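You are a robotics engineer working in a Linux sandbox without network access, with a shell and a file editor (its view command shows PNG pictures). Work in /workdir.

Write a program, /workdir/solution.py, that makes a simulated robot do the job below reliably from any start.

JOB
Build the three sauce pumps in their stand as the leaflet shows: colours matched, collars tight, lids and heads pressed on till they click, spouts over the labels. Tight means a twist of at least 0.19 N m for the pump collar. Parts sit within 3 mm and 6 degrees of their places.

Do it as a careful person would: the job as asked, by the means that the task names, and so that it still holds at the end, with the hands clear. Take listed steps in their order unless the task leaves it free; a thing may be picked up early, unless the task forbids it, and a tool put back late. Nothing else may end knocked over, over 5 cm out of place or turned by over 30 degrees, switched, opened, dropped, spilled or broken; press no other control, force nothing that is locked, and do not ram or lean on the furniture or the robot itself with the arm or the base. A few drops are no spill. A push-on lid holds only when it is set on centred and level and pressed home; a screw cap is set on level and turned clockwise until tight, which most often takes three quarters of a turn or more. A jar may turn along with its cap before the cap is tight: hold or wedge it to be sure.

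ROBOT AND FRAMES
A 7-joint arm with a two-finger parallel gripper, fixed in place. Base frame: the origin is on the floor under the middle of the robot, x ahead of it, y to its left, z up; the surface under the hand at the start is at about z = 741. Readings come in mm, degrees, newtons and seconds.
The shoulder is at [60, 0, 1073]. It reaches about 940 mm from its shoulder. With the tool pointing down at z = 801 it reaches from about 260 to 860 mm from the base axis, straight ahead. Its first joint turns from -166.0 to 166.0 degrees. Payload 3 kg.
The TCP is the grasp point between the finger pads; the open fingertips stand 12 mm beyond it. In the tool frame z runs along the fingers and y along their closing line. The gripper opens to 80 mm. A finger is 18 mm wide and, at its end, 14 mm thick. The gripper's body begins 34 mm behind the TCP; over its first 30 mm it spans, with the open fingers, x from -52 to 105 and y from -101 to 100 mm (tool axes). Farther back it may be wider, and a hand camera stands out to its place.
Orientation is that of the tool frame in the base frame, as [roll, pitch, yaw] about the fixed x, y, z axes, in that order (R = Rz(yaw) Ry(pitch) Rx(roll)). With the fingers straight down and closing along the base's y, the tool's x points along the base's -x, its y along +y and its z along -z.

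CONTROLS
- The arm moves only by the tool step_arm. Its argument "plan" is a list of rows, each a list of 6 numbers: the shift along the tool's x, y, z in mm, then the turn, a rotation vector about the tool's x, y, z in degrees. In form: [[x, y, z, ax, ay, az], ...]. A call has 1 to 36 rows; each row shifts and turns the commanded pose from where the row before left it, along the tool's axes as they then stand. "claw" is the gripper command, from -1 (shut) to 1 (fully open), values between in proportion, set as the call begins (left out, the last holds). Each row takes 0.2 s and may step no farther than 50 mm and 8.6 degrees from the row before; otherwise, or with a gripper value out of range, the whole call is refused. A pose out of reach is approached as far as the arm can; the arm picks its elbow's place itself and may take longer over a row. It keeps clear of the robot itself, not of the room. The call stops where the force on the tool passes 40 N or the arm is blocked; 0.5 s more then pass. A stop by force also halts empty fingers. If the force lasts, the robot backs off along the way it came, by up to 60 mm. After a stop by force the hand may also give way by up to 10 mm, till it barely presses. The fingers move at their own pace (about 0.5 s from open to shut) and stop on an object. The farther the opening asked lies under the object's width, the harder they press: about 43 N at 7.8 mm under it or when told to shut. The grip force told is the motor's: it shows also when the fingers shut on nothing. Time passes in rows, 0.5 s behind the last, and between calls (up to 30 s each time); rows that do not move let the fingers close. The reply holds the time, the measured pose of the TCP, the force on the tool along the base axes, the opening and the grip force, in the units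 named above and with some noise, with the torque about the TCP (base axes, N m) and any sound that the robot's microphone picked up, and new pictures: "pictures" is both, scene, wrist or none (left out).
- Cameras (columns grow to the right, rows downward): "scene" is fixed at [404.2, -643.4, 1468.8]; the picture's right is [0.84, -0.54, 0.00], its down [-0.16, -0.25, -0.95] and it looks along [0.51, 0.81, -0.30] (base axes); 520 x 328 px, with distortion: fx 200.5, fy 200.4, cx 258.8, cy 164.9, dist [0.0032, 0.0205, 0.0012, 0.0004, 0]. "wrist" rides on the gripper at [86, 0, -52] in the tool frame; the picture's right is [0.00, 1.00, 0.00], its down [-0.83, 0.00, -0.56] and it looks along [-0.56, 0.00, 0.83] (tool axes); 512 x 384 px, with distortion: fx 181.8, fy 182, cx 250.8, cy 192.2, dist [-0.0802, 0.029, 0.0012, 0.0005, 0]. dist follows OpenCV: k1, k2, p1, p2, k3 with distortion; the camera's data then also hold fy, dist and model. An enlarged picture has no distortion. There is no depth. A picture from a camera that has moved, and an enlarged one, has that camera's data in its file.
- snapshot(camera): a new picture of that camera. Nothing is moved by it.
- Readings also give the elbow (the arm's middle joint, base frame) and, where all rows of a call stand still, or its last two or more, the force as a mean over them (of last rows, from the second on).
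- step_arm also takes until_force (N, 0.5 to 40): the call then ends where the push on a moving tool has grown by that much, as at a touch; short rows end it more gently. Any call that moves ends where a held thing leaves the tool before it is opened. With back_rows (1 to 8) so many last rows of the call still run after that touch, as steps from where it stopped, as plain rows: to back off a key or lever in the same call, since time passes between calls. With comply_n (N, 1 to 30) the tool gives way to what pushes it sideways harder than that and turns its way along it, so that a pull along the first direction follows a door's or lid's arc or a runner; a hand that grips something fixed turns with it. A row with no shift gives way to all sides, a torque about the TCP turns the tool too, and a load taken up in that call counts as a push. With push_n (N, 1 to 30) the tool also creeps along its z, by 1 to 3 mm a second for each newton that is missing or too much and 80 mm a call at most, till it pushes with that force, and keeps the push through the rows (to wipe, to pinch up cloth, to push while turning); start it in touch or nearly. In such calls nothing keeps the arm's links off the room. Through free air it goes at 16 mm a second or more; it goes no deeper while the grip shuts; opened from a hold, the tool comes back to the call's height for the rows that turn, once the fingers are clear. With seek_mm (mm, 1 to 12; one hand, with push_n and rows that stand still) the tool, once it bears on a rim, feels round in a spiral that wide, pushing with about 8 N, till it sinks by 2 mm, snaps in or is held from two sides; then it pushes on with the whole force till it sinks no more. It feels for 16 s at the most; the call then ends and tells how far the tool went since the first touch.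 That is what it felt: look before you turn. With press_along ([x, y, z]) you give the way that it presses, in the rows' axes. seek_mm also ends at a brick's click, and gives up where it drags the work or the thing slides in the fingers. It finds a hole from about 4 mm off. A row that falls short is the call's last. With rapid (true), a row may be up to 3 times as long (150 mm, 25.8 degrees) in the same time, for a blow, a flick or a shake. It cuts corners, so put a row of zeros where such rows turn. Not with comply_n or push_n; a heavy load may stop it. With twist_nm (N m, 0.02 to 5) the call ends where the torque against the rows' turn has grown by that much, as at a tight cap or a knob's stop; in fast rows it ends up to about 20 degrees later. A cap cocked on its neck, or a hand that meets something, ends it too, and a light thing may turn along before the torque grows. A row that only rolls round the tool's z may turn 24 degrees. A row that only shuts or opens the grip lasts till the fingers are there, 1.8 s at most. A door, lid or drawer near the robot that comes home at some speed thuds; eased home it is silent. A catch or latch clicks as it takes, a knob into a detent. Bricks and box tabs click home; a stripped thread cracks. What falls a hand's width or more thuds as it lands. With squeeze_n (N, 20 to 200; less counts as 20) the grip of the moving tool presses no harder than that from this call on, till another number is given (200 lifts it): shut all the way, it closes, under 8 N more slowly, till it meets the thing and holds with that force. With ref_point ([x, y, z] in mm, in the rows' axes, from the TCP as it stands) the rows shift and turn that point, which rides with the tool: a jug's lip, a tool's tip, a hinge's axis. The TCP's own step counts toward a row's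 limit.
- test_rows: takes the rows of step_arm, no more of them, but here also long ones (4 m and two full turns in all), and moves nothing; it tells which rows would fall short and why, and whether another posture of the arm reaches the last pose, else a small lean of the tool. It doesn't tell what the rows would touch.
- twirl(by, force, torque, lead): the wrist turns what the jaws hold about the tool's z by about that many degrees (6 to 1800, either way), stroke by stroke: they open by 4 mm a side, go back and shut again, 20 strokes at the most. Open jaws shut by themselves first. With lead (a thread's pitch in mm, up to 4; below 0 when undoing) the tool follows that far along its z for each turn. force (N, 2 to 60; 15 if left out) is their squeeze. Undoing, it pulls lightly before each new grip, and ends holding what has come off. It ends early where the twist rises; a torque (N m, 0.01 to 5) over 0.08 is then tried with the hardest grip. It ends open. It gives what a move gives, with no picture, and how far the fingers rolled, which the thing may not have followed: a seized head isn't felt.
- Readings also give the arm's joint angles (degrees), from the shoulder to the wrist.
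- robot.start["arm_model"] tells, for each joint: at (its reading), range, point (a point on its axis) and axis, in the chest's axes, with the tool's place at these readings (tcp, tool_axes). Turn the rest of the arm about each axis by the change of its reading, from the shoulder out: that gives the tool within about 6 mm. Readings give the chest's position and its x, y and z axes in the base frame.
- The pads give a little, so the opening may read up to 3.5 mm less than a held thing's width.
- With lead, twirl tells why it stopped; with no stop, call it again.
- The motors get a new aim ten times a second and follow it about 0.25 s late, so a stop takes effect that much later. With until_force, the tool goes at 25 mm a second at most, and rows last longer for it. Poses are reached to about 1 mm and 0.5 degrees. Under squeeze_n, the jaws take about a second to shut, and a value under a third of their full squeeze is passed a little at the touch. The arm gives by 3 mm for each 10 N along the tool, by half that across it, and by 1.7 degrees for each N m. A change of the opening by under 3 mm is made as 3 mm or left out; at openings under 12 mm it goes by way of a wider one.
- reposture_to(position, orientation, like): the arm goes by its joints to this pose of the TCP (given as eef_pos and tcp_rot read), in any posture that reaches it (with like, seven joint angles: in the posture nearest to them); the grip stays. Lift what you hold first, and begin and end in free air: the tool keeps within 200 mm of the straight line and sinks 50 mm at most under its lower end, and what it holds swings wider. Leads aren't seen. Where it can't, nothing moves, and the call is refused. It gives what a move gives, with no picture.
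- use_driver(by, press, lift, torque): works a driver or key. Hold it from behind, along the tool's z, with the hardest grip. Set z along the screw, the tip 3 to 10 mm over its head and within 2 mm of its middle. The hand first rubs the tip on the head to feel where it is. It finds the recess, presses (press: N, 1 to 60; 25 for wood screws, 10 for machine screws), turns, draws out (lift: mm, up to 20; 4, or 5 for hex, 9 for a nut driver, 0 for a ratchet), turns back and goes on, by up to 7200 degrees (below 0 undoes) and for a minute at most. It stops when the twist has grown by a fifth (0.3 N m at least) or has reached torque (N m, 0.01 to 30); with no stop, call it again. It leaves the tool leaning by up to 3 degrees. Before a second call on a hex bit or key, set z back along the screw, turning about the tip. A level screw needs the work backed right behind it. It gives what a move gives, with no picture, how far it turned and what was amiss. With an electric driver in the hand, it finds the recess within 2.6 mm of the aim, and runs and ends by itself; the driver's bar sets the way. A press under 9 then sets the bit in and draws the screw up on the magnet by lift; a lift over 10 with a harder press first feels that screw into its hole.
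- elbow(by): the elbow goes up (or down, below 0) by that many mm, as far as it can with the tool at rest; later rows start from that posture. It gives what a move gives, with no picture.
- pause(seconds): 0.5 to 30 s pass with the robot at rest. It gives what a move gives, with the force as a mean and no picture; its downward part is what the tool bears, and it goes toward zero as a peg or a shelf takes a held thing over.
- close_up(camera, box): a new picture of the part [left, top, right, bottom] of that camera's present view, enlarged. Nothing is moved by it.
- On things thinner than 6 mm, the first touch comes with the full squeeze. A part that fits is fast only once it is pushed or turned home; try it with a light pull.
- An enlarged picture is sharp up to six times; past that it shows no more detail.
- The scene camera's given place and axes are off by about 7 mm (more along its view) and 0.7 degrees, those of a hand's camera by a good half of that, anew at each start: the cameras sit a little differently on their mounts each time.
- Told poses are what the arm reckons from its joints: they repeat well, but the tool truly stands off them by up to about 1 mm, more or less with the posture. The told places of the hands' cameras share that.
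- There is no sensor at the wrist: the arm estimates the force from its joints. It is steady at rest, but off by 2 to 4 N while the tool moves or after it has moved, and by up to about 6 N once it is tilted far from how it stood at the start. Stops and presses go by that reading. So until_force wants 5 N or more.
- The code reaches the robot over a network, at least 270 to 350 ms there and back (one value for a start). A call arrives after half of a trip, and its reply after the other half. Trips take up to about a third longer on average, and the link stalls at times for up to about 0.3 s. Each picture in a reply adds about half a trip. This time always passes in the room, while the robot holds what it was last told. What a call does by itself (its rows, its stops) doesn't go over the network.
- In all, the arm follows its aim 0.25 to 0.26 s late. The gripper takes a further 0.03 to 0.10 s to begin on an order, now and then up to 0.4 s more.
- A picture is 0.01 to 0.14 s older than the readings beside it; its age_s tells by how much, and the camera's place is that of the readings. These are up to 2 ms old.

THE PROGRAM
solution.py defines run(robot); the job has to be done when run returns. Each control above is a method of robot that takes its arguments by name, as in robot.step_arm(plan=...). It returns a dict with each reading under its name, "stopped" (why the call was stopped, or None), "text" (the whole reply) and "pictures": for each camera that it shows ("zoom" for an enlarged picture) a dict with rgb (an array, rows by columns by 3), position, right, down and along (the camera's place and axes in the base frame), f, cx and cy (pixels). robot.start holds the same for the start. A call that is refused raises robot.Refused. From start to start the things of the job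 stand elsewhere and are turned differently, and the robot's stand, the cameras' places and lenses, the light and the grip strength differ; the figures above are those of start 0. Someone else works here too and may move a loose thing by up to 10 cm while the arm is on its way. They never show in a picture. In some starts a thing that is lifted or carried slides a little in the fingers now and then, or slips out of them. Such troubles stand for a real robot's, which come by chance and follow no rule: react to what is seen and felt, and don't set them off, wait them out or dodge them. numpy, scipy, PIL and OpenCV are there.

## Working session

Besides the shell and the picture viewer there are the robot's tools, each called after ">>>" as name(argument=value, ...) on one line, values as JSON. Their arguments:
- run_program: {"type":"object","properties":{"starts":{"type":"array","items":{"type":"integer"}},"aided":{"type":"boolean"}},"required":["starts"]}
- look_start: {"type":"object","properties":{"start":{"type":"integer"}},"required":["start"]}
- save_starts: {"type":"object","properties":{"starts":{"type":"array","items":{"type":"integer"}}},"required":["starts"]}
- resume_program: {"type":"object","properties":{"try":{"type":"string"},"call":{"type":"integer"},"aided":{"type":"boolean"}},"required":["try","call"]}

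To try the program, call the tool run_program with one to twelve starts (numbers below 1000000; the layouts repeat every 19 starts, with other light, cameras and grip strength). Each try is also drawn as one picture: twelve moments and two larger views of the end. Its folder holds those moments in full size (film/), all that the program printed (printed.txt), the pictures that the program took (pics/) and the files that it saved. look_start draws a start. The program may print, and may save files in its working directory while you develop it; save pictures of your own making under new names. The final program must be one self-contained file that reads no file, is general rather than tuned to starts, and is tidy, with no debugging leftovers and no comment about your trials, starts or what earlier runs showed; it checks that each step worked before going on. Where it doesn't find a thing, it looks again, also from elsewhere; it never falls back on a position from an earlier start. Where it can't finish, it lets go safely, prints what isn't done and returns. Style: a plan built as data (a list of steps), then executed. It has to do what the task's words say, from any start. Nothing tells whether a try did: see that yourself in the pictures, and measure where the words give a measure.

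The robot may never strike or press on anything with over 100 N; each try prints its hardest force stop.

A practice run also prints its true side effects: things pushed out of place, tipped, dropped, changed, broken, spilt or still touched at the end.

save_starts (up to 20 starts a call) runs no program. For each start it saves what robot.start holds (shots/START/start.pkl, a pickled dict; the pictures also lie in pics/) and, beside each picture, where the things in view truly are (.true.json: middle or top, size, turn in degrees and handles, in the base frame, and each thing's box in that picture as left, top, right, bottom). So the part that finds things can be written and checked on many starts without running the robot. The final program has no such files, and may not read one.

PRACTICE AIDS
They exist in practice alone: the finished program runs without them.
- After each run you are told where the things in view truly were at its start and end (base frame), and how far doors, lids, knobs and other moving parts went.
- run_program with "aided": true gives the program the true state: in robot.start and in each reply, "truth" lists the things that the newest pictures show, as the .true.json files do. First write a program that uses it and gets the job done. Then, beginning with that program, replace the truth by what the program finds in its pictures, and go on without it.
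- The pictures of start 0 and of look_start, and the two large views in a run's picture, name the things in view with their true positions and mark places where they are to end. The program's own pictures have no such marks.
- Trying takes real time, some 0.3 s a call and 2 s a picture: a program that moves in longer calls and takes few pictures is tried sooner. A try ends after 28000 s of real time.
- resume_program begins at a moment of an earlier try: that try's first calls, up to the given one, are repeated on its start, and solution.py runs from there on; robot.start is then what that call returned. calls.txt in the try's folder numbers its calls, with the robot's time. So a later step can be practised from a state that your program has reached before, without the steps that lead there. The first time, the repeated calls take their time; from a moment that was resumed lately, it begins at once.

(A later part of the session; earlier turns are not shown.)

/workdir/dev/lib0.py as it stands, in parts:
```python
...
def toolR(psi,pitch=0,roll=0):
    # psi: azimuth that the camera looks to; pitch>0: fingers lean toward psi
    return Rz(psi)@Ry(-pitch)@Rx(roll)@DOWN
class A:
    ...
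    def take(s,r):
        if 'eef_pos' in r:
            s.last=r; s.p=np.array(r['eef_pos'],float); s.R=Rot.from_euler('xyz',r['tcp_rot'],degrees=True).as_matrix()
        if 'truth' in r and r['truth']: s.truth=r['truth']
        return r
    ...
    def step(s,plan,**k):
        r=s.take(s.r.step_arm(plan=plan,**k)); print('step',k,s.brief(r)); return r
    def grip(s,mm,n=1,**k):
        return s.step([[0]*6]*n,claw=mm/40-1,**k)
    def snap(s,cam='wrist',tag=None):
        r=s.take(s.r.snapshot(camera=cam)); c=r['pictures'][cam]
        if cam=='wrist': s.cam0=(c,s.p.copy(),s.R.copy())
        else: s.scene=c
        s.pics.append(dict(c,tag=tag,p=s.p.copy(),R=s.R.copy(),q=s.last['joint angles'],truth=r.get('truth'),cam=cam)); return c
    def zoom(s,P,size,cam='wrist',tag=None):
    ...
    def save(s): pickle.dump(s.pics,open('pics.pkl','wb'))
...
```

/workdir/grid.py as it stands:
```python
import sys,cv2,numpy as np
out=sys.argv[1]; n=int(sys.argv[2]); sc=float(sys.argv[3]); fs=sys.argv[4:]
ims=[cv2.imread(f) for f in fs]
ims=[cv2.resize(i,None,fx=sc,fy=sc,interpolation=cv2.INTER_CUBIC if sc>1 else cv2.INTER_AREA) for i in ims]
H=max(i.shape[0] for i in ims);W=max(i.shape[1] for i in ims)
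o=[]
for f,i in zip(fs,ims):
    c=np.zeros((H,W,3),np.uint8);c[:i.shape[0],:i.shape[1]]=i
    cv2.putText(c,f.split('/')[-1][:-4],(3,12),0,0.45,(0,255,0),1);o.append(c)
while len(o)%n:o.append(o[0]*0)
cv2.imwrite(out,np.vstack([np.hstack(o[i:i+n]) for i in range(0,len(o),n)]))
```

View /workdir/v/a.png

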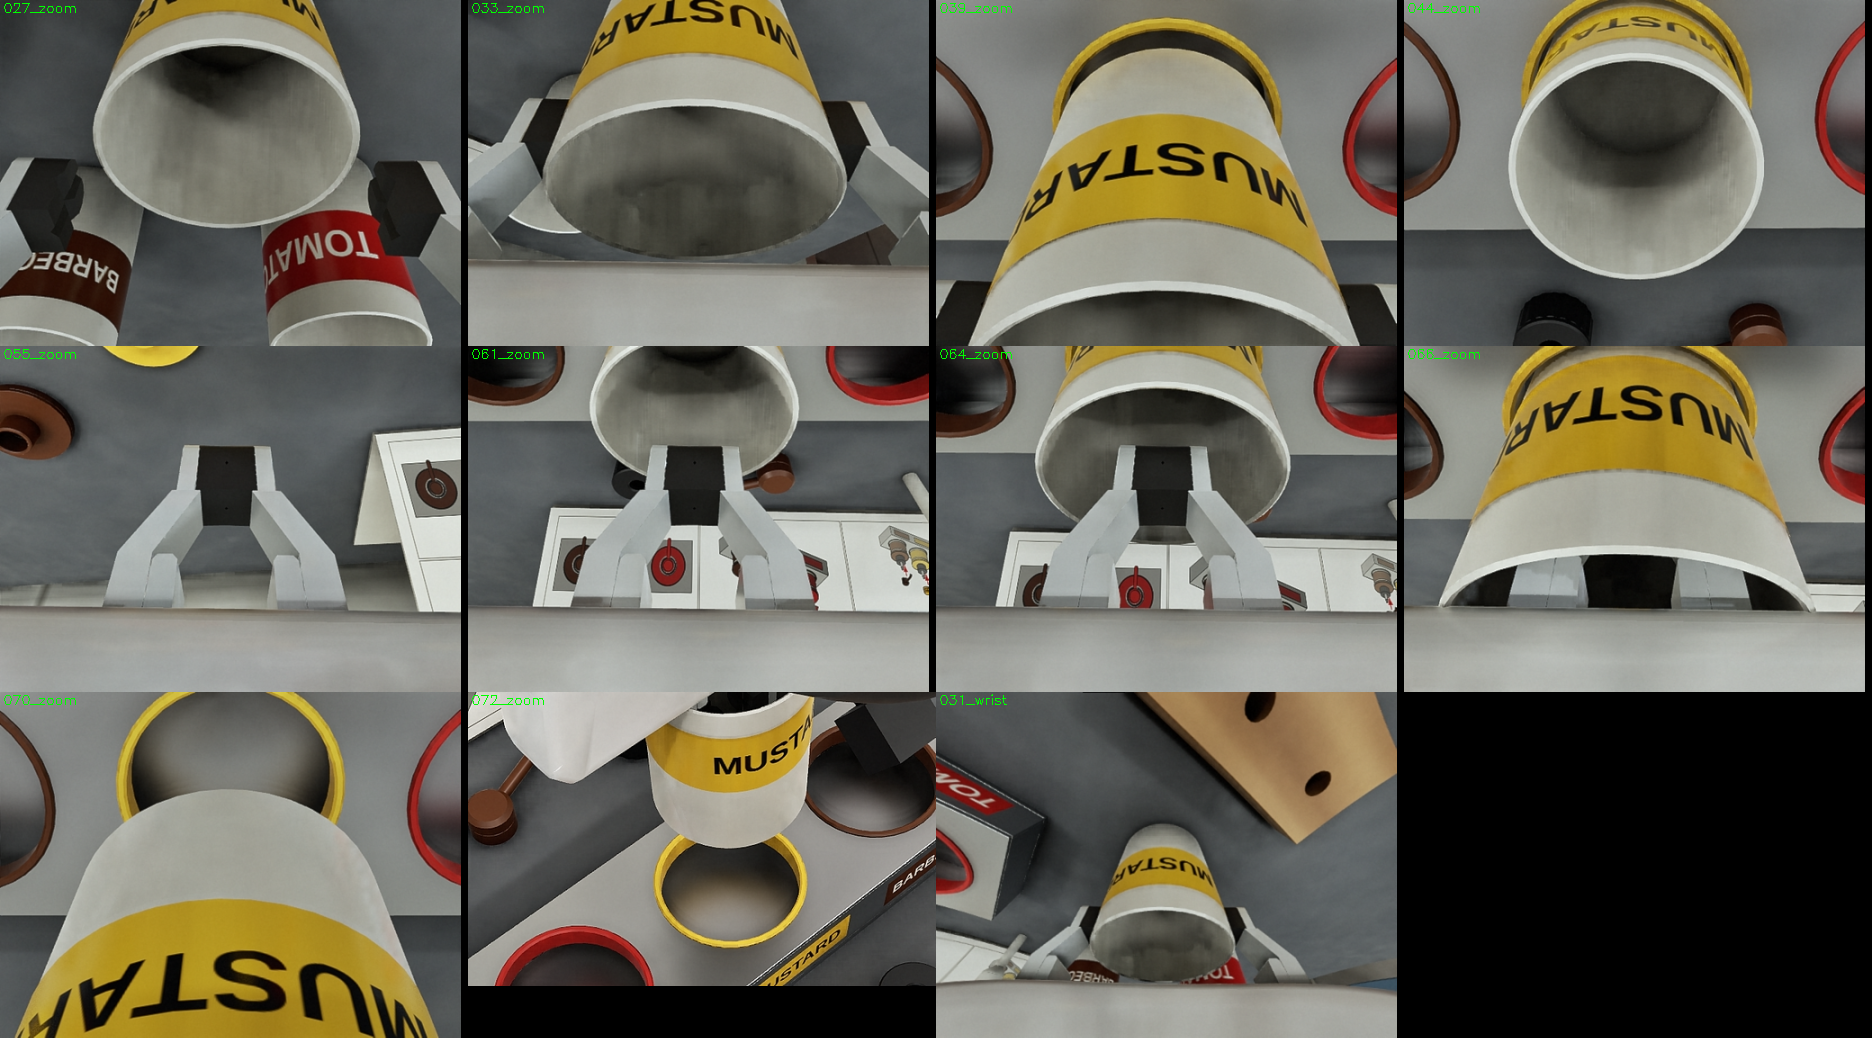

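```bash
cd /workdir && cat >> dev/lib0.py <<'E'
class B(A):
    def __init__(s,robot):
        A.__init__(s,robot); s.cp=s.p.copy(); s.cR=s.R.copy()
    def brief(s,r):
        std=('clock','eef_pos','tcp_rot','ft_','finger_gap','gripper_force','joint','elbow','chest','mean force')
        ex=[l for l in r['text'].split('\n') if not l.startswith(std)]
        return f"t={r['clock']} p={r['eef_pos']} rot={r['tcp_rot']} F={r['ft_force']} T={r['ft_torque']} gap={r['finger_gap']} gf={r['gripper_force']} {ex}"
    def sync(s): s.cp=s.p.copy(); s.cR=s.R.copy()
    def go(s,p,R=None,step=45,turn=8,still=0,**k):
        R=s.cR if R is None else R; p=np.array(p,float)
        rows=s.rows(p,R,step,turn,s.cp,s.cR)+[[0]*6]*still
        r=s.take(s.r.step_arm(plan=rows,**k))
        if r['stopped']:
            d=p-s.cp; t=(s.p-s.cp)@d/max(1e-9,d@d); s.cp=s.cp+t*d
            if np.abs(R-s.cR).max()>1e-3: s.cR=s.R.copy()
        else: s.cp=p; s.cR=R
        print('go',np.round(p,1),k,'err',np.round(s.p-p,1),s.brief(r))
        return r
    def near(s,name,xy):
        return min([t for t in s.truth if t['name']==name],key=lambda t:np.hypot(t['centre'][0]-xy[0],t['centre'][1]-xy[1]))
    def tell(s,name):
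        t=s.near(name,s.p); print('   TRUE',name,t['centre'],t['yaw'],t['tilt'],t['foot_top_z'])
E
cat > dev/e3.py <<'E'
def run(robot):
    a=B(robot); a.snap()
    Z=749.4; R2=toolR(42)
    def axis(t):
        c=np.array(t['centre'][:2])
        if 'head' in t['name']: y=np.radians(t['yaw']-90); c=c-23*np.array([np.cos(y),np.sin(y)])
        return c
    def pick(name,xy,top,h,psi,op,sq,up=200):
        for i in range(3):
            t=a.near(name,xy); xy=axis(t)
            if 'head' in name: psi=t['yaw']-90
            R=toolR(psi)
            a.go([*xy,Z+up],R,claw=op/40-1)
            a.go([*xy,Z+top+30],R,still=2); a.zoom([*xy,Z+top],80)
            if np.linalg.norm(axis(a.near(name,xy))-xy)<2: break
            print('MOVED'); a.go([*xy,Z+up])
        a.go([*xy,Z+h],until_force=8)
        a.grip(0,squeeze_n=sq)
        a.go([*xy,Z+up]); a.zoom(a.p,80); a.tell(name)
    pick('mustard jar',(135,658),95,80,80,80,25)
    J=np.array([384,508.3])
    a.go([*J,Z+200],R2); a.go([*J,Z+135],still=2); a.go([*J,Z+80],until_force=8); a.grip(80); a.go([*J,Z+200])
    pick('mustard jar lid',(597,367),25,23.5,34,52,200)
    a.go([*J,Z+200],R2); a.go([*J,Z+132],still=2); a.zoom(a.p,90); a.tell('mustard jar lid'); a.tell('mustard jar')
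    a.go([*J,Z+105],until_force=6); a.zoom(a.p,90); a.tell('mustard jar lid')
    a.go([*J,Z+105],until_force=35); a.zoom(a.p,90); a.tell('mustard jar lid')
    a.step([[0]*6]*8,push_n=28); a.zoom(a.p,90); a.tell('mustard jar lid')
    a.grip(50); a.step([[0,0,-30,0,0,0],[0]*6,[0]*6]); a.sync()
    a.go([*J,Z+260]); a.zoom([*J,Z+100],100); a.tell('mustard jar lid')
    pick('pump barrel',(278,353),113,113,50,52,200,260)
    a.go([*J,Z+260],R2); a.go([*J,Z+240],still=2); a.zoom([*J,Z+120],60); a.tell('pump barrel')
    a.go([*J,Z+110],until_force=6); a.zoom(a.p,90); a.tell('pump barrel')
    a.grip(50); a.go([*J,Z+260]); a.zoom([*J,Z+120],60); a.tell('pump barrel')
    pick('pump plunger',(369,207),99,85,27+90,35,200,260)
    a.go([*J,Z+260],R2); a.go([*J,Z+215],still=2); a.zoom([*J,Z+130],60); a.tell('pump plunger')
    a.go([*J,Z+130],until_force=6); a.zoom(a.p,90); a.tell('pump plunger')
    a.grip(35); a.go([*J,Z+260]); a.zoom([*J,Z+150],80); a.tell('pump plunger')
    a.zoom([384,508,Z+95],150,'scene')
    a.save()
E
cat dev/lib0.py dev/e3.py > solution.py
```

```text
(no output)
```

>>> run_program(starts=[6], aided=true)

```text
start 6: the program ran to its end; ended at 97 s after 65 calls; force stops 0; side effects: none; picture: runs/006_start6/film.png
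truly, at the start (base frame, mm): sauce stand middle [384.0, 508.0, 773.0], turned -48.0 degrees; tomato jar middle [101.0, 801.0, 797.0], turned 29.0 degrees; pump barrel middle [278.0, 353.0, 806.0], turned -178.0 degrees; pump plunger middle [342.0, 261.0, 802.0], turned -63.0 degrees; mustard jar middle [135.0, 658.0, 797.0], turned 179.0 degrees; pump barrel middle [379.0, 761.0, 806.0], turned -67.0 degrees; pump plunger middle [369.0, 207.0, 802.0], turned -63.0 degrees; barbecue jar middle [257.0, 792.0, 797.0], turned -20.0 degrees; pump barrel middle [32.0, 512.0, 806.0], turned 167.0 degrees; pump plunger middle [396.0, 154.0, 802.0], turned -63.0 degrees; tomato jar lid middle [493.0, 249.0, 762.0], turned 136.0 degrees; pump collar middle [524.0, 572.0, 762.0], turned 119.0 degrees; tomato pump head middle [207.0, 467.0, 760.0], turned 148.0 degrees; mustard jar lid middle [597.0, 367.0, 762.0], turned 128.0 degrees; pump collar middle [325.0, 405.0, 762.0], turned -67.0 degrees; mustard pump head middle [208.0, 383.0, 760.0], turned -38.0 degrees
truly, at the end (base frame, mm): sauce stand middle [384.0, 508.0, 773.0], turned -48.0 degrees; tomato jar middle [101.0, 801.0, 797.0], turned 29.0 degrees; pump barrel middle [383.0, 509.0, 822.0], turned 173.0 degrees; pump plunger middle [342.0, 261.0, 802.0], turned -63.0 degrees; mustard jar middle [383.0, 509.0, 803.0], turned 141.0 degrees; pump barrel middle [379.0, 761.0, 806.0], turned -67.0 degrees; pump plunger middle [383.0, 510.0, 868.0], turned -138.0 degrees; barbecue jar middle [257.0, 792.0, 797.0], turned -20.0 degrees; pump barrel middle [32.0, 512.0, 806.0], turned 167.0 degrees; pump plunger middle [396.0, 154.0, 802.0], turned -63.0 degrees; tomato jar lid middle [493.0, 249.0, 762.0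], turned 136.0 degrees; pump collar middle [524.0, 572.0, 762.0], turned 119.0 degrees; tomato pump head middle [207.0, 467.0, 760.0], turned 148.0 degrees; mustard jar lid middle [383.0, 509.0, 857.0], turned 135.0 degrees; pump collar middle [325.0, 405.0, 762.0], turned -67.0 degrees; mustard pump head middle [208.0, 383.0, 760.0], turned -38.0 degrees
 509.0, 825.0] 174.0 1 [769.0, 882.0]
step {'claw': 0.25} t=70.3 p=[384.2, 508.9, 881.7] rot=[179.9, 0.1, -137.7] F=[-0.7, 0.1, -0.2] T=[0.08, -0.11, 0.16] gap=49.6 gf=0.1 []
go [ 384.   508.3 1009.4] {} err [-0.5  0.1  0. ] t=71.8 p=[383.5, 508.4, 1009.4] rot=[179.9, 0.1, -137.7] F=[-1.8, 1.3, -0.3] T=[-0.11, -0.26, 0.08] gap=49.6 gf=0.0 []
   TRUE pump barrel [384.0, 509.0, 822.0] 173.0 0 [765.0, 878.0]
go [ 369.   207.  1009.4] {'claw': -0.125} err [ 1.1  0.3 -0.9] t=75.1 p=[370.1, 207.3, 1008.5] rot=[-179.9, 0.3, -62.7] F=[-0.9, 1.1, -0.4] T=[-0.14, 0.02, 0.07] gap=35.6 gf=0.1 []
go [369.  207.  878.4] {} err [ 0.8  0.8 -1.2] t=76.9 p=[369.8, 207.8, 877.2] rot=[-179.9, 0.3, -62.7] F=[-1.7, 0.7, 0.0] T=[0.0, -0.19, 0.11] gap=35.6 gf=0.0 []
go [369.  207.  834.4] {'until_force': 8} err [ 1.4  1.1 -0.9] t=80.0 p=[370.4, 208.1, 833.5] rot=[-179.9, 0.3, -62.7] F=[-0.4, 0.9, -0.7] T=[-0.06, -0.01, 0.12] gap=35.6 gf=0.0 []
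step {'claw': -1.0, 'squeeze_n': 200} t=81.3 p=[370.3, 207.9, 833.6] rot=[-179.9, 0.3, -62.7] F=[-0.3, 0.6, -0.9] T=[-0.03, 0.0, 0.13] gap=11.2 gf=30.2 []
go [ 369.   207.  1009.4] {} err [ 1.7 -0.1 -0.7] t=82.9 p=[370.7, 206.9, 1008.7] rot=[-179.9, 0.2, -62.8] F=[-1.1, 1.2, 0.2] T=[-0.11, -0.14, 0.02] gap=11.2 gf=30.4 []
   TRUE pump plunger [370.0, 207.0, 977.0] -63.0 1 [930.0, 1024.0]
go [ 384.   508.3 1009.4] {} err [-0.2  0.4 -0.2] t=86.2 p=[383.8, 508.7, 1009.2] rot=[180.0, 0.1, -137.6] F=[-1.6, -0.6, 0.2] T=[0.21, -0.28, 0.03] gap=11.2 gf=30.1 []
go [384.  508.3 964.4] {} err [-0.4  0.6 -0.2] t=87.7 p=[383.6, 508.9, 964.2] rot=[-179.9, 0.0, -137.5] F=[-1.0, 0.6, -0.9] T=[0.0, -0.13, -0.02] gap=11.2 gf=30.2 []
   TRUE pump plunger [384.0, 509.0, 933.0] -138.0 1 [886.0, 980.0]
go [384.  508.3 879.4] {'until_force': 6} err [-0.2  1.3 20.1] t=92.0 p=[383.8, 509.6, 899.5] rot=[-179.9, 0.0, -137.5] F=[-1.7, -0.5, 1.3] T=[0.09, -0.17, 0.14] gap=11.2 gf=30.2 ["stopped in row 2: the force on the tool changed by as much as was asked; the commanded pose now lies on the row's line, as far along as the tool got"]
   TRUE pump plunger [384.0, 510.0, 868.0] -138.0 1 [821.0, 915.0]
step {'claw': -0.125} t=93.6 p=[383.8, 509.6, 899.6] rot=[-179.9, 0.0, -137.5] F=[-1.5, -0.3, 0.4] T=[0.1, -0.17, 0.14] gap=35.0 gf=0.1 []
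go [ 384.   508.3 1009.4] {} err [-0.3 -0.3 -0.3] t=95.1 p=[383.7, 508.0, 1009.1] rot=[180.0, 0.0, -137.5] F=[-0.3, 0.6, -1.2] T=[-0.05, 0.06, 0.08] gap=35.0 gf=0.1 []
   TRUE pump plunger [383.0, 510.0, 868.0] -138.0 0 [822.0, 915.0]
```

```bash
cd /workdir; R=$(ls -d runs/* | tail -1); grep -v -E "^go .*\] \{\} .*\[\]$" $R/printed.txt | sed 's/the force on the tool changed by as much as was asked; the commanded pose now lies on the row.s line, as far along as the tool got/UF/'; python3 grid.py v/a.png 5 .7 $R/pics/*zoom.png
```

```text
go [135.  658.  949.4] {'claw': 1.0} err [ 0.3  0.8 -0.3] t=3.2 p=[135.3, 658.8, 949.1] rot=[179.9, 0.0, -99.9] F=[-0.3, -0.1, 0.1] T=[0.06, -0.06, 0.05] gap=80.0 gf=0.1 []
go [135.  658.  829.4] {'until_force': 8} err [0.7 0.  0.1] t=8.0 p=[135.7, 658.0, 829.5] rot=[179.9, 0.0, -99.9] F=[-0.9, -0.8, -0.8] T=[0.07, -0.06, 0.16] gap=80.0 gf=0.2 []
step {'claw': -1.0, 'squeeze_n': 25} t=9.4 p=[135.6, 658.1, 829.8] rot=[179.9, 0.0, -99.9] F=[-1.1, -0.7, -0.7] T=[0.07, -0.08, 0.17] gap=75.0 gf=23.9 []
   TRUE mustard jar [135.0, 657.0, 917.0] 179.0 0 [870.0, 965.0]
go [384.  508.3 829.4] {'until_force': 8} err [0.5 0.7 6.2] t=19.9 p=[384.5, 509.0, 835.6] rot=[179.9, 0.1, -137.9] F=[-1.4, 0.4, -0.6] T=[0.0, -0.05, 0.1] gap=74.7 gf=24.0 ["stopped in row 2: UF"]
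step {'claw': 1.0} t=21.0 p=[384.6, 508.3, 835.8] rot=[179.9, 0.1, -137.9] F=[-1.5, 0.0, -1.2] T=[0.0, -0.06, 0.08] gap=80.0 gf=0.0 []
go [597.  367.  949.4] {'claw': 0.30000000000000004} err [ 0.6 -0.1  0.3] t=24.5 p=[597.6, 366.9, 949.7] rot=[179.8, 0.1, -145.8] F=[-1.5, 0.7, 0.6] T=[-0.05, -0.19, 0.0] gap=52.1 gf=0.1 []
go [597.  367.  772.9] {'until_force': 8} err [ 0.3 -0.2 -0.4] t=29.1 p=[597.3, 366.8, 772.5] rot=[179.9, 0.2, -145.8] F=[-0.9, -0.4, 1.3] T=[0.08, -0.02, 0.04] gap=52.1 gf=0.1 []
step {'claw': -1.0, 'squeeze_n': 200} t=30.8 p=[597.3, 366.7, 772.7] rot=[179.9, 0.2, -145.8] F=[-1.0, -0.3, 1.2] T=[0.08, -0.02, 0.04] gap=29.4 gf=28.6 []
   TRUE mustard jar lid [597.0, 366.0, 939.0] 128.0 0 [926.0, 951.0]
   TRUE mustard jar lid [384.0, 508.0, 871.0] 136.0 0 [858.0, 884.0]
   TRUE mustard jar [384.0, 508.0, 803.0] 141.0 0 [755.0, 850.0]
go [384.  508.3 854.4] {'until_force': 6} err [ 0.9  0.3 14.5] t=38.8 p=[384.9, 508.6, 868.9] rot=[-180.0, 0.1, -138.2] F=[-1.1, 0.2, 0.8] T=[-0.04, 0.0, 0.05] gap=31.3 gf=29.7 ["stopped in row 1: UF"]
   TRUE mustard jar lid [385.0, 508.0, 858.0] 136.0 0 [846.0, 871.0]
go [384.  508.3 854.4] {'until_force': 35} err [ 0.9  0.6 12.1] t=40.6 p=[384.9, 508.9, 866.5] rot=[180.0, 0.6, -138.3] F=[-2.8, -4.6, 23.9] T=[-0.14, 0.02, 0.02] gap=31.3 gf=30.3 ['heard: snap']
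   TRUE mustard jar lid [385.0, 508.0, 857.0] 136.0 0 [844.0, 870.0]
step {'push_n': 28} t=43.6 p=[385.0, 509.1, 866.0] rot=[180.0, 0.6, -138.3] F=[-4.1, -7.3, 29.0] T=[-0.18, 0.13, 0.01] gap=31.3 gf=30.4 []
   TRUE mustard jar lid [385.0, 509.0, 857.0] 136.0 0 [844.0, 870.0]
step {'claw': 0.25} t=46.0 p=[384.6, 509.6, 866.0] rot=[180.0, 0.6, -138.3] F=[-1.3, 0.2, -1.4] T=[-0.06, -0.11, 0.02] gap=50.2 gf=0.0 []
step {} t=47.4 p=[384.4, 507.7, 880.9] rot=[-179.9, -0.1, -138.3] F=[-1.4, -0.9, 1.0] T=[0.08, -0.18, -0.01] gap=50.2 gf=0.1 []
   TRUE mustard jar lid [384.0, 509.0, 857.0] 136.0 0 [844.0, 869.0]
go [ 278.   353.  1009.4] {'claw': 0.30000000000000004} err [ 0.4 -0.6 -0.6] t=51.2 p=[278.4, 352.4, 1008.8] rot=[179.8, 0.3, -129.5] F=[-0.7, -0.1, -0.2] T=[0.08, 0.07, 0.06] gap=50.2 gf=0.1 []
go [278.  353.  862.4] {'until_force': 8} err [0.8 0.2 0.6] t=55.5 p=[278.8, 353.2, 863.0] rot=[179.9, 0.1, -129.5] F=[-1.9, -0.7, 0.5] T=[0.19, -0.15, 0.13] gap=50.2 gf=0.1 []
step {'claw': -1.0, 'squeeze_n': 200} t=57.2 p=[278.7, 353.1, 862.6] rot=[179.9, 0.0, -129.5] F=[-1.6, -0.6, 0.4] T=[0.18, -0.12, 0.12] gap=30.4 gf=30.2 []
   TRUE pump barrel [278.0, 353.0, 954.0] -178.0 1 [897.0, 1010.0]
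   TRUE pump barrel [384.0, 509.0, 933.0] 174.0 1 [877.0, 990.0]
go [384.  508.3 859.4] {'until_force': 6} err [ 0.2  0.6 22.4] t=68.6 p=[384.2, 508.9, 881.8] rot=[179.9, 0.1, -137.7] F=[-0.6, -0.2, 1.4] T=[0.07, -0.03, 0.19] gap=30.4 gf=30.2 ["stopped in row 3: UF"]
   TRUE pump barrel [384.0, 509.0, 825.0] 174.0 1 [769.0, 882.0]
step {'claw': 0.25} t=70.3 p=[384.2, 508.9, 881.7] rot=[179.9, 0.1, -137.7] F=[-0.7, 0.1, -0.2] T=[0.08, -0.11, 0.16] gap=49.6 gf=0.1 []
   TRUE pump barrel [384.0, 509.0, 822.0] 173.0 0 [765.0, 878.0]
go [ 369.   207.  1009.4] {'claw': -0.125} err [ 1.1  0.3 -0.9] t=75.1 p=[370.1, 207.3, 1008.5] rot=[-179.9, 0.3, -62.7] F=[-0.9, 1.1, -0.4] T=[-0.14, 0.02, 0.07] gap=35.6 gf=0.1 []
go [369.  207.  834.4] {'until_force': 8} err [ 1.4  1.1 -0.9] t=80.0 p=[370.4, 208.1, 833.5] rot=[-179.9, 0.3, -62.7] F=[-0.4, 0.9, -0.7] T=[-0.06, -0.01, 0.12] gap=35.6 gf=0.0 []
step {'claw': -1.0, 'squeeze_n': 200} t=81.3 p=[370.3, 207.9, 833.6] rot=[-179.9, 0.3, -62.7] F=[-0.3, 0.6, -0.9] T=[-0.03, 0.0, 0.13] gap=11.2 gf=30.2 []
   TRUE pump plunger [370.0, 207.0, 977.0] -63.0 1 [930.0, 1024.0]
   TRUE pump plunger [384.0, 509.0, 933.0] -138.0 1 [886.0, 980.0]
go [384.  508.3 879.4] {'until_force': 6} err [-0.2  1.3 20.1] t=92.0 p=[383.8, 509.6, 899.5] rot=[-179.9, 0.0, -137.5] F=[-1.7, -0.5, 1.3] T=[0.09, -0.17, 0.14] gap=11.2 gf=30.2 ["stopped in row 2: UF"]
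   TRUE pump plunger [384.0, 510.0, 868.0] -138.0 1 [821.0, 915.0]
step {'claw': -0.125} t=93.6 p=[383.8, 509.6, 899.6] rot=[-179.9, 0.0, -137.5] F=[-1.5, -0.3, 0.4] T=[0.1, -0.17, 0.14] gap=35.0 gf=0.1 []
   TRUE pump plunger [383.0, 510.0, 868.0] -138.0 0 [822.0, 915.0]
```

View /workdir/v/a.png

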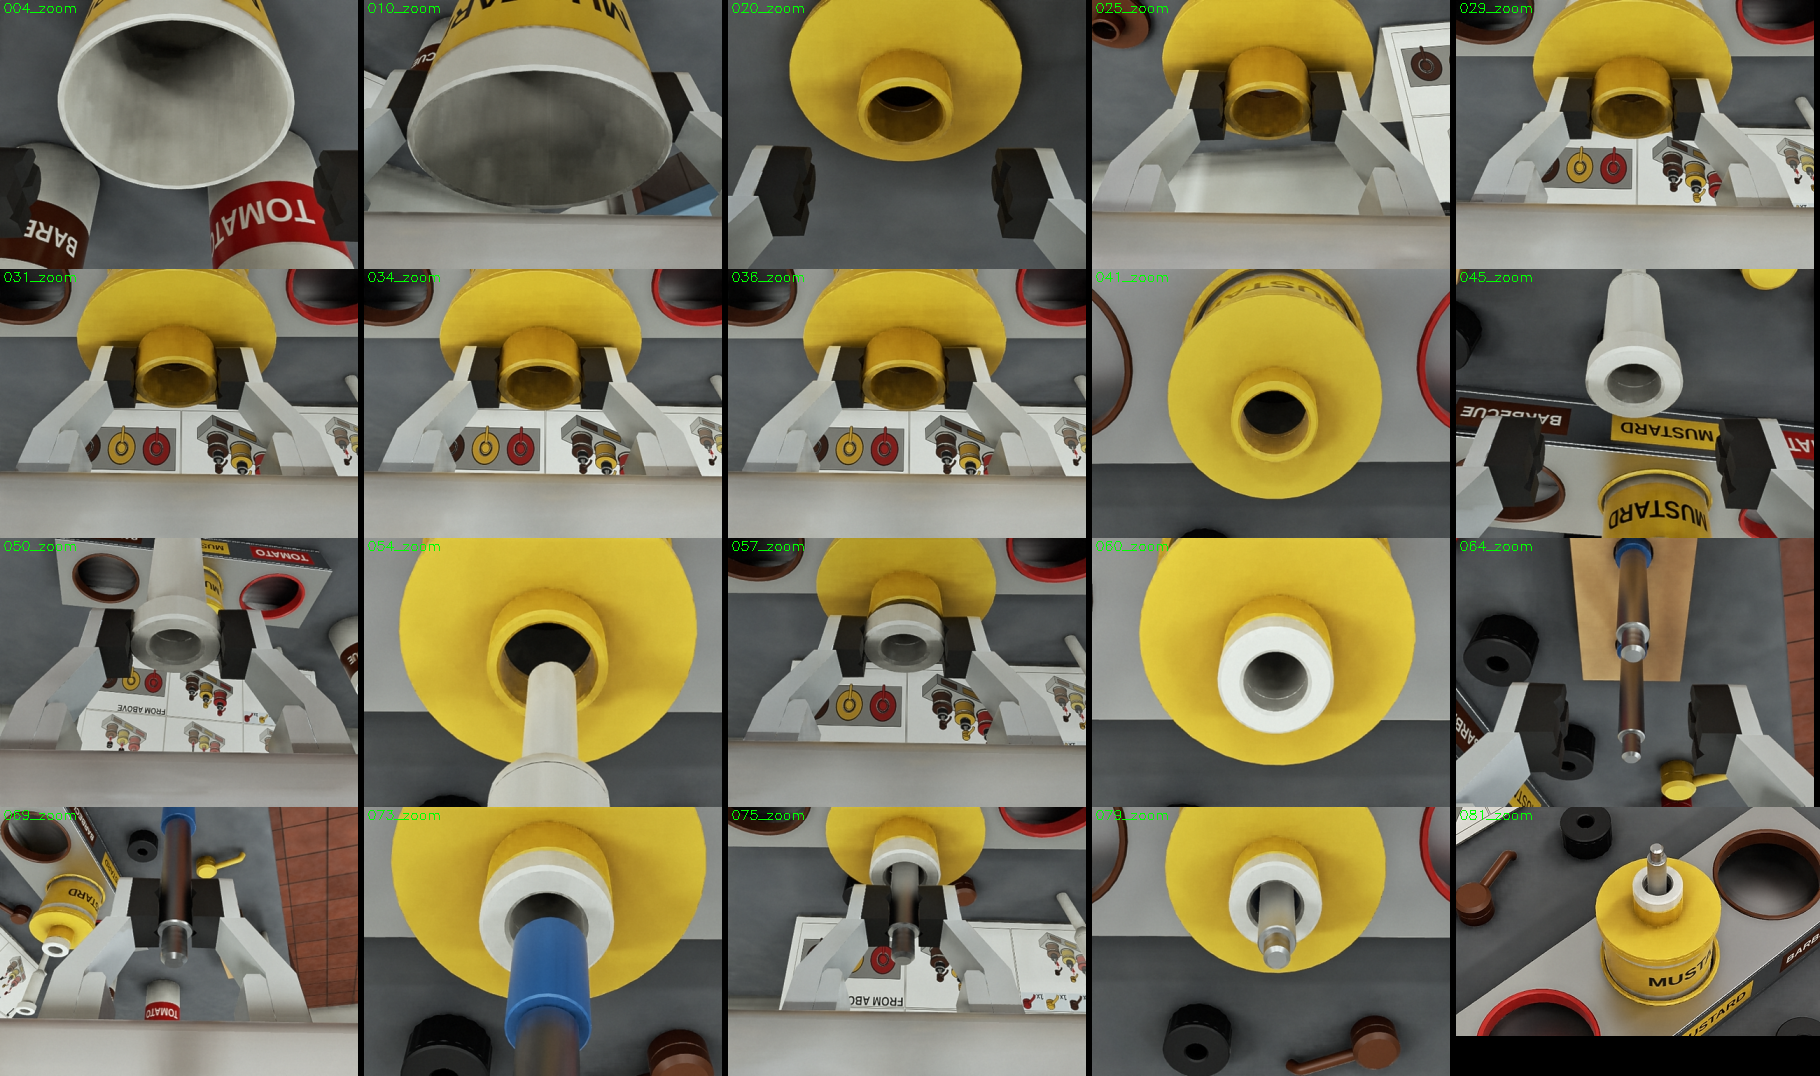

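```bash
cd /workdir && cat > dev/e4.py <<'E'
def run(robot):
    a=B.__new__(B); a.r=robot; a.pics=[]; a.cam0=None; a.take(robot.pause(seconds=.5)); a.sync(); a.snap()
    Z=749.4; R2=toolR(42); J=np.array([383.5,508.8])
    def axis(t):
        c=np.array(t['centre'][:2])
        if 'head' in t['name']: y=np.radians(t['yaw']-90); c=c-23*np.array([np.cos(y),np.sin(y)])
        return c
    def pick(name,xy,top,h,psi,op,sq,up=230):
        for i in range(3):
            t=a.near(name,xy); xy=axis(t)
            if 'head' in name: psi=t['yaw']+90
            R=toolR(psi)
            a.go([*xy,Z+up],R,claw=op/40-1)
            a.go([*xy,Z+top+30],R,still=2); a.zoom([*xy,Z+top],80)
            if np.linalg.norm(axis(a.near(name,xy))-xy)<2: break
            print('MOVED'); a.go([*xy,Z+up])
        a.go([*xy,Z+h],until_force=8)
        a.grip(0,squeeze_n=sq)
        a.go([*xy,Z+up]); a.zoom(a.p,80); a.tell(name)
    pick('pump collar',(325,405),25,18,42,60,200)
    a.go([*J,Z+230],R2); a.go([*J,Z+190],still=2); a.zoom([*J,Z+165],60); a.tell('pump collar')
    a.go([*J,Z+120],until_force=6); a.zoom(a.p,90); a.tell('pump collar')
    for i in range(3):
        r=a.take(robot.twirl(by=720,force=40,torque=.3,lead=3)); print(a.brief(r),r['joint angles']); a.sync()
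        a.zoom(a.p,90)
        for n in ('pump collar','mustard jar lid','mustard jar','sauce stand','pump plunger'): a.tell(n)
    a.grip(60); a.go([*J,Z+230]); a.go([*J,Z+230],R2); a.zoom([*J,Z+140],80)
    pick('mustard pump head',(208,383),22,15,42,50,200)
    a.go([*J,Z+230],R2); a.go([*J,Z+190],still=2); a.zoom([*J,Z+165],60); a.tell('mustard pump head')
    a.go([*J,Z+140],until_force=6); a.zoom(a.p,90); a.tell('mustard pump head');a.tell('pump plunger')
    a.go([*J,Z+140],until_force=30); a.zoom(a.p,90); a.tell('mustard pump head');a.tell('pump plunger')
    a.go(a.cp+[0,0,14],until_force=35); a.zoom(a.p,90); a.tell('mustard pump head');a.tell('pump plunger');a.tell('mustard jar')
    a.go([*J,Z+140],until_force=6)
    a.grip(50); a.go([*J,Z+260]); a.zoom([*J,Z+150],80); a.tell('mustard pump head')
    a.zoom([384,508,Z+95],150,'scene')
    a.save()
E
cat dev/lib0.py dev/e4.py > solution.py
```

```text
(no output)
```

>>> resume_program(try="runs/006_start6", call=65, aided=true)

```text
start 6: the program ran to its end; ended at 307 s after 46 calls; force stops 0; side effects: none; picture: runs/007_start6/film.png
truly, at the start (base frame, mm): sauce stand middle [384.0, 508.0, 773.0], turned -48.0 degrees; tomato jar middle [101.0, 801.0, 797.0], turned 29.0 degrees; pump barrel middle [278.0, 353.0, 806.0], turned -178.0 degrees; pump plunger middle [342.0, 261.0, 802.0], turned -63.0 degrees; mustard jar middle [135.0, 658.0, 797.0], turned 179.0 degrees; pump barrel middle [379.0, 761.0, 806.0], turned -67.0 degrees; pump plunger middle [369.0, 207.0, 802.0], turned -63.0 degrees; barbecue jar middle [257.0, 792.0, 797.0], turned -20.0 degrees; pump barrel middle [32.0, 512.0, 806.0], turned 167.0 degrees; pump plunger middle [396.0, 154.0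, 802.0], turned -63.0 degrees; tomato jar lid middle [493.0, 249.0, 762.0], turned 136.0 degrees; pump collar middle [524.0, 572.0, 762.0], turned 119.0 degrees; tomato pump head middle [207.0, 467.0, 760.0], turned 148.0 degrees; mustard jar lid middle [597.0, 367.0, 762.0], turned 128.0 degrees; pump collar middle [325.0, 405.0, 762.0], turned -67.0 degrees; mustard pump head middle [208.0, 383.0, 760.0], turned -38.0 degrees
truly, at the end (base frame, mm): sauce stand middle [383.0, 508.0, 773.0], turned -48.0 degrees; tomato jar middle [101.0, 801.0, 797.0], turned 29.0 degrees; pump plunger middle [342.0, 261.0, 802.0], turned -63.0 degrees; mustard jar middle [384.0, 509.0, 803.0], turned -89.0 degrees; pump barrel middle [379.0, 761.0, 806.0], turned -67.0 degrees; pump plunger middle [384.0, 508.0, 868.0], turned 0.0 degrees; barbecue jar middle [257.0, 792.0, 797.0], turned -20.0 degrees; pump barrel middle [32.0, 512.0, 806.0], turned 167.0 degrees; pump plunger middle [396.0, 154.0, 802.0], turned -63.0 degrees; tomato jar lid middle [493.0, 249.0, 762.0], turned 136.0 degrees; pump collar middle [524.0, 572.0, 762.0], turned 119.0 degrees; tomato pump head middle [207.0, 467.0, 760.0], turned 148.0 degrees; mustard jar lid middle [384.0, 509.0, 857.0], turned -95.0 degrees; pump collar middle [384.0, 509.0, 872.0], turned -66.0 degrees; mustard pump head middle [366.0, 493.0, 915.0], turned -48.0 degrees; barbecue jar lid middle [796.0, 287.0, 762.0], turned 46.0 degrees
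ad [209.0, 383.0, 975.0] -38.0 0 [964.0, 986.0]
go [383.5 508.8 979.4] {} err [-0.2 -0.6  0.3] t=292.6 p=[383.3, 508.2, 979.7] rot=[180.0, 0.1, -138.1] F=[-1.0, 0.3, -0.7] T=[-0.1, -0.11, 0.02] gap=29.4 gf=30.2 []
go [383.5 508.8 939.4] {} err [-0.3 -0.8  0.2] t=294.0 p=[383.2, 508.0, 939.6] rot=[180.0, 0.2, -138.1] F=[-2.9, 0.1, -0.6] T=[0.06, -0.34, -0.06] gap=29.4 gf=29.7 []
   TRUE mustard pump head [367.0, 493.0, 935.0] -48.0 0 [924.0, 946.0]
go [383.5 508.8 889.4] {'until_force': 6} err [ 0.1  0.  36.8] t=296.3 p=[383.6, 508.8, 926.2] rot=[-179.9, 0.1, -138.0] F=[-0.8, -2.1, -0.7] T=[0.15, -0.22, 0.0] gap=29.4 gf=30.1 ["stopped in row 1: the force on the tool changed by as much as was asked; the commanded pose now lies on the row's line, as far along as the tool got"]
   TRUE mustard pump head [367.0, 494.0, 923.0] -48.0 0 [912.0, 934.0]
   TRUE pump plunger [384.0, 509.0, 870.0] 0.0 1 [823.0, 917.0]
go [383.5 508.8 889.4] {'until_force': 30} err [ 1.9  1.5 27.2] t=299.1 p=[385.4, 510.3, 916.6] rot=[-180.0, 1.1, -138.1] F=[-2.1, -0.2, 2.7] T=[-0.08, -0.14, 0.04] gap=30.1 gf=30.6 ['heard: snap', "stopped in row 1: the force on the tool changed by as much as was asked; the commanded pose now lies on the row's line, as far along as the tool got"]
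   TRUE mustard pump head [368.0, 495.0, 916.0] -48.0 2 [904.0, 928.0]
   TRUE pump plunger [385.0, 509.0, 868.0] 0.0 2 [821.0, 915.0]
go [383.5 508.8 930.6] {'until_force': 35} err [ 1.6  1.4 -0.8] t=300.9 p=[385.1, 510.2, 929.8] rot=[180.0, 1.0, -138.1] F=[-0.4, 1.6, -2.2] T=[-0.1, 0.01, -0.05] gap=30.1 gf=29.9 []
   TRUE mustard pump head [368.0, 495.0, 930.0] -48.0 2 [917.0, 942.0]
   TRUE pump plunger [385.0, 509.0, 881.0] 0.0 2 [834.0, 928.0]
   TRUE mustard jar [384.0, 509.0, 803.0] -89.0 0 [755.0, 851.0]
go [383.5 508.8 889.4] {'until_force': 6} err [ 1.6  1.4 27.4] t=303.2 p=[385.1, 510.2, 916.8] rot=[-180.0, 1.1, -138.1] F=[-0.3, -0.2, 0.3] T=[-0.09, -0.01, 0.14] gap=30.1 gf=30.1 ["stopped in row 1: the force on the tool changed by as much as was asked; the commanded pose now lies on the row's line, as far along as the tool got"]
step {'claw': 0.25} t=304.4 p=[385.1, 510.2, 916.7] rot=[-180.0, 1.1, -138.1] F=[0.0, 0.2, -0.8] T=[-0.09, -0.01, 0.14] gap=49.9 gf=0.0 []
go [ 383.5  508.8 1009.4] {} err [0.5 0.6 0. ] t=305.9 p=[384.0, 509.4, 1009.4] rot=[-180.0, 1.1, -138.1] F=[-0.4, -0.1, -1.4] T=[0.04, 0.02, -0.06] gap=49.9 gf=0.1 []
   TRUE mustard pump head [366.0, 493.0, 915.0] -48.0 0 [904.0, 927.0]
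```

```bash
cd /workdir; R=$(ls -d runs/* | tail -1); grep -v -E "^go .*\] \{\} .*\[\]$" $R/printed.txt | sed 's/the force on the tool changed by as much as was asked; the commanded pose now lies on the row.s line, as far along as the tool got/UF/'; python3 grid.py v/a.png 5 .7 $R/pics/*zoom.png
```

```text
go [325.  405.  979.4] {'claw': 0.5} err [ 0.4  0.2 -0.1] t=99.9 p=[325.4, 405.2, 979.3] rot=[179.9, 0.2, -138.0] F=[-2.1, 0.0, 0.7] T=[0.04, -0.19, -0.03] gap=60.1 gf=0.0 []
go [325.  405.  767.4] {'until_force': 8} err [-0.6  1.1 -0.8] t=104.7 p=[324.4, 406.1, 766.6] rot=[179.9, 0.2, -138.0] F=[-1.5, 1.2, 0.3] T=[-0.05, -0.15, 0.04] gap=60.1 gf=0.0 []
step {'claw': -1.0, 'squeeze_n': 200} t=106.5 p=[324.4, 406.1, 766.8] rot=[179.9, 0.2, -138.0] F=[-1.5, 1.2, 0.2] T=[-0.04, -0.15, 0.04] gap=41.2 gf=30.7 []
   TRUE pump collar [324.0, 405.0, 974.0] -67.0 0 [962.0, 987.0]
   TRUE pump collar [383.0, 508.0, 934.0] -67.0 0 [922.0, 947.0]
go [383.5 508.8 869.4] {'until_force': 6} err [ 0.2  0.8 11.5] t=115.8 p=[383.7, 509.6, 880.9] rot=[179.9, 0.2, -138.0] F=[-1.4, 1.5, 1.2] T=[0.08, -0.09, 0.05] gap=41.2 gf=29.7 ["stopped in row 2: UF"]
   TRUE pump collar [383.0, 509.0, 876.0] -67.0 0 [863.0, 888.0]
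t=169.4 p=[382.8, 508.0, 880.1] rot=[179.7, 0.8, -139.0] F=[-0.8, 0.0, 2.5] T=[0.06, -0.15, -0.1] gap=62.6 gf=0.0 ['fingers rolled: 720.0', 'strokes: 6'] [64.2, 23.9, -6.7, 116.7, 4.4, 38.8, 13.6]
   TRUE pump collar [382.0, 507.0, 875.0] -65.0 0 [862.0, 887.0]
   TRUE mustard jar lid [382.0, 507.0, 857.0] -100.0 0 [844.0, 869.0]
   TRUE mustard jar [382.0, 507.0, 803.0] -95.0 0 [755.0, 850.0]
   TRUE sauce stand [383.0, 508.0, 773.0] -48.0 0 [749.0, 796.0]
   TRUE pump plunger [382.0, 508.0, 868.0] 16.0 0 [821.0, 915.0]
t=222.4 p=[382.7, 506.9, 880.9] rot=[-179.8, 0.9, -139.9] F=[-0.9, 0.5, -0.6] T=[0.05, -0.06, -0.02] gap=62.3 gf=0.1 ['fingers rolled: 720.0', 'strokes: 6'] [64.4, 23.7, -6.9, 116.8, 3.8, 38.9, 15.0]
   TRUE pump collar [383.0, 507.0, 874.0] -65.0 0 [861.0, 886.0]
   TRUE mustard jar lid [383.0, 507.0, 857.0] 17.0 0 [844.0, 869.0]
   TRUE mustard jar [383.0, 507.0, 803.0] 23.0 0 [755.0, 850.0]
   TRUE sauce stand [383.0, 508.0, 773.0] -48.0 0 [749.0, 796.0]
   TRUE pump plunger [383.0, 508.0, 868.0] 117.0 0 [821.0, 914.0]
t=275.8 p=[382.9, 506.6, 880.5] rot=[-179.7, 0.7, -140.1] F=[-2.1, 0.5, -0.2] T=[-0.01, -0.12, -0.02] gap=61.4 gf=0.0 ['fingers rolled: 720.0', 'strokes: 6'] [65.2, 23.8, -7.8, 116.7, 4.1, 39.1, 15.1]
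   TRUE pump collar [384.0, 508.0, 872.0] -66.0 0 [859.0, 884.0]
   TRUE mustard jar lid [384.0, 508.0, 857.0] -94.0 0 [844.0, 869.0]
   TRUE mustard jar [384.0, 508.0, 803.0] -89.0 0 [755.0, 850.0]
   TRUE sauce stand [383.0, 508.0, 773.0] -48.0 0 [749.0, 796.0]
   TRUE pump plunger [384.0, 508.0, 868.0] 0.0 0 [821.0, 915.0]
step {'claw': 0.5} t=277.3 p=[382.9, 506.6, 880.5] rot=[-179.6, 0.7, -140.1] F=[-2.1, 0.6, -0.2] T=[-0.01, -0.13, -0.01] gap=61.4 gf=0.0 []
go [222.2 401.1 979.4] {'claw': 0.25} err [-0.6 -0.7 -0.2] t=282.3 p=[221.6, 400.4, 979.2] rot=[-180.0, 0.4, -127.9] F=[-2.7, 1.2, 0.1] T=[-0.06, -0.32, 0.06] gap=50.2 gf=0.1 []
go [222.2 401.1 764.4] {'until_force': 8} err [-0.4 -0.4  0.6] t=287.2 p=[221.8, 400.7, 765.0] rot=[180.0, 0.2, -127.9] F=[-2.9, -1.0, -2.2] T=[0.09, -0.3, 0.16] gap=50.2 gf=0.2 []
step {'claw': -1.0, 'squeeze_n': 200} t=288.4 p=[221.7, 400.6, 765.0] rot=[180.0, 0.2, -127.9] F=[-2.9, -0.9, -2.2] T=[0.09, -0.3, 0.16] gap=29.4 gf=29.6 []
   TRUE mustard pump head [209.0, 383.0, 975.0] -38.0 0 [964.0, 986.0]
   TRUE mustard pump head [367.0, 493.0, 935.0] -48.0 0 [924.0, 946.0]
go [383.5 508.8 889.4] {'until_force': 6} err [ 0.1  0.  36.8] t=296.3 p=[383.6, 508.8, 926.2] rot=[-179.9, 0.1, -138.0] F=[-0.8, -2.1, -0.7] T=[0.15, -0.22, 0.0] gap=29.4 gf=30.1 ["stopped in row 1: UF"]
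   TRUE mustard pump head [367.0, 494.0, 923.0] -48.0 0 [912.0, 934.0]
   TRUE pump plunger [384.0, 509.0, 870.0] 0.0 1 [823.0, 917.0]
go [383.5 508.8 889.4] {'until_force': 30} err [ 1.9  1.5 27.2] t=299.1 p=[385.4, 510.3, 916.6] rot=[-180.0, 1.1, -138.1] F=[-2.1, -0.2, 2.7] T=[-0.08, -0.14, 0.04] gap=30.1 gf=30.6 ['heard: snap', "stopped in row 1: UF"]
   TRUE mustard pump head [368.0, 495.0, 916.0] -48.0 2 [904.0, 928.0]
   TRUE pump plunger [385.0, 509.0, 868.0] 0.0 2 [821.0, 915.0]
go [383.5 508.8 930.6] {'until_force': 35} err [ 1.6  1.4 -0.8] t=300.9 p=[385.1, 510.2, 929.8] rot=[180.0, 1.0, -138.1] F=[-0.4, 1.6, -2.2] T=[-0.1, 0.01, -0.05] gap=30.1 gf=29.9 []
   TRUE mustard pump head [368.0, 495.0, 930.0] -48.0 2 [917.0, 942.0]
   TRUE pump plunger [385.0, 509.0, 881.0] 0.0 2 [834.0, 928.0]
   TRUE mustard jar [384.0, 509.0, 803.0] -89.0 0 [755.0, 851.0]
go [383.5 508.8 889.4] {'until_force': 6} err [ 1.6  1.4 27.4] t=303.2 p=[385.1, 510.2, 916.8] rot=[-180.0, 1.1, -138.1] F=[-0.3, -0.2, 0.3] T=[-0.09, -0.01, 0.14] gap=30.1 gf=30.1 ["stopped in row 1: UF"]
step {'claw': 0.25} t=304.4 p=[385.1, 510.2, 916.7] rot=[-180.0, 1.1, -138.1] F=[0.0, 0.2, -0.8] T=[-0.09, -0.01, 0.14] gap=49.9 gf=0.0 []
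   TRUE mustard pump head [366.0, 493.0, 915.0] -48.0 0 [904.0, 927.0]
```

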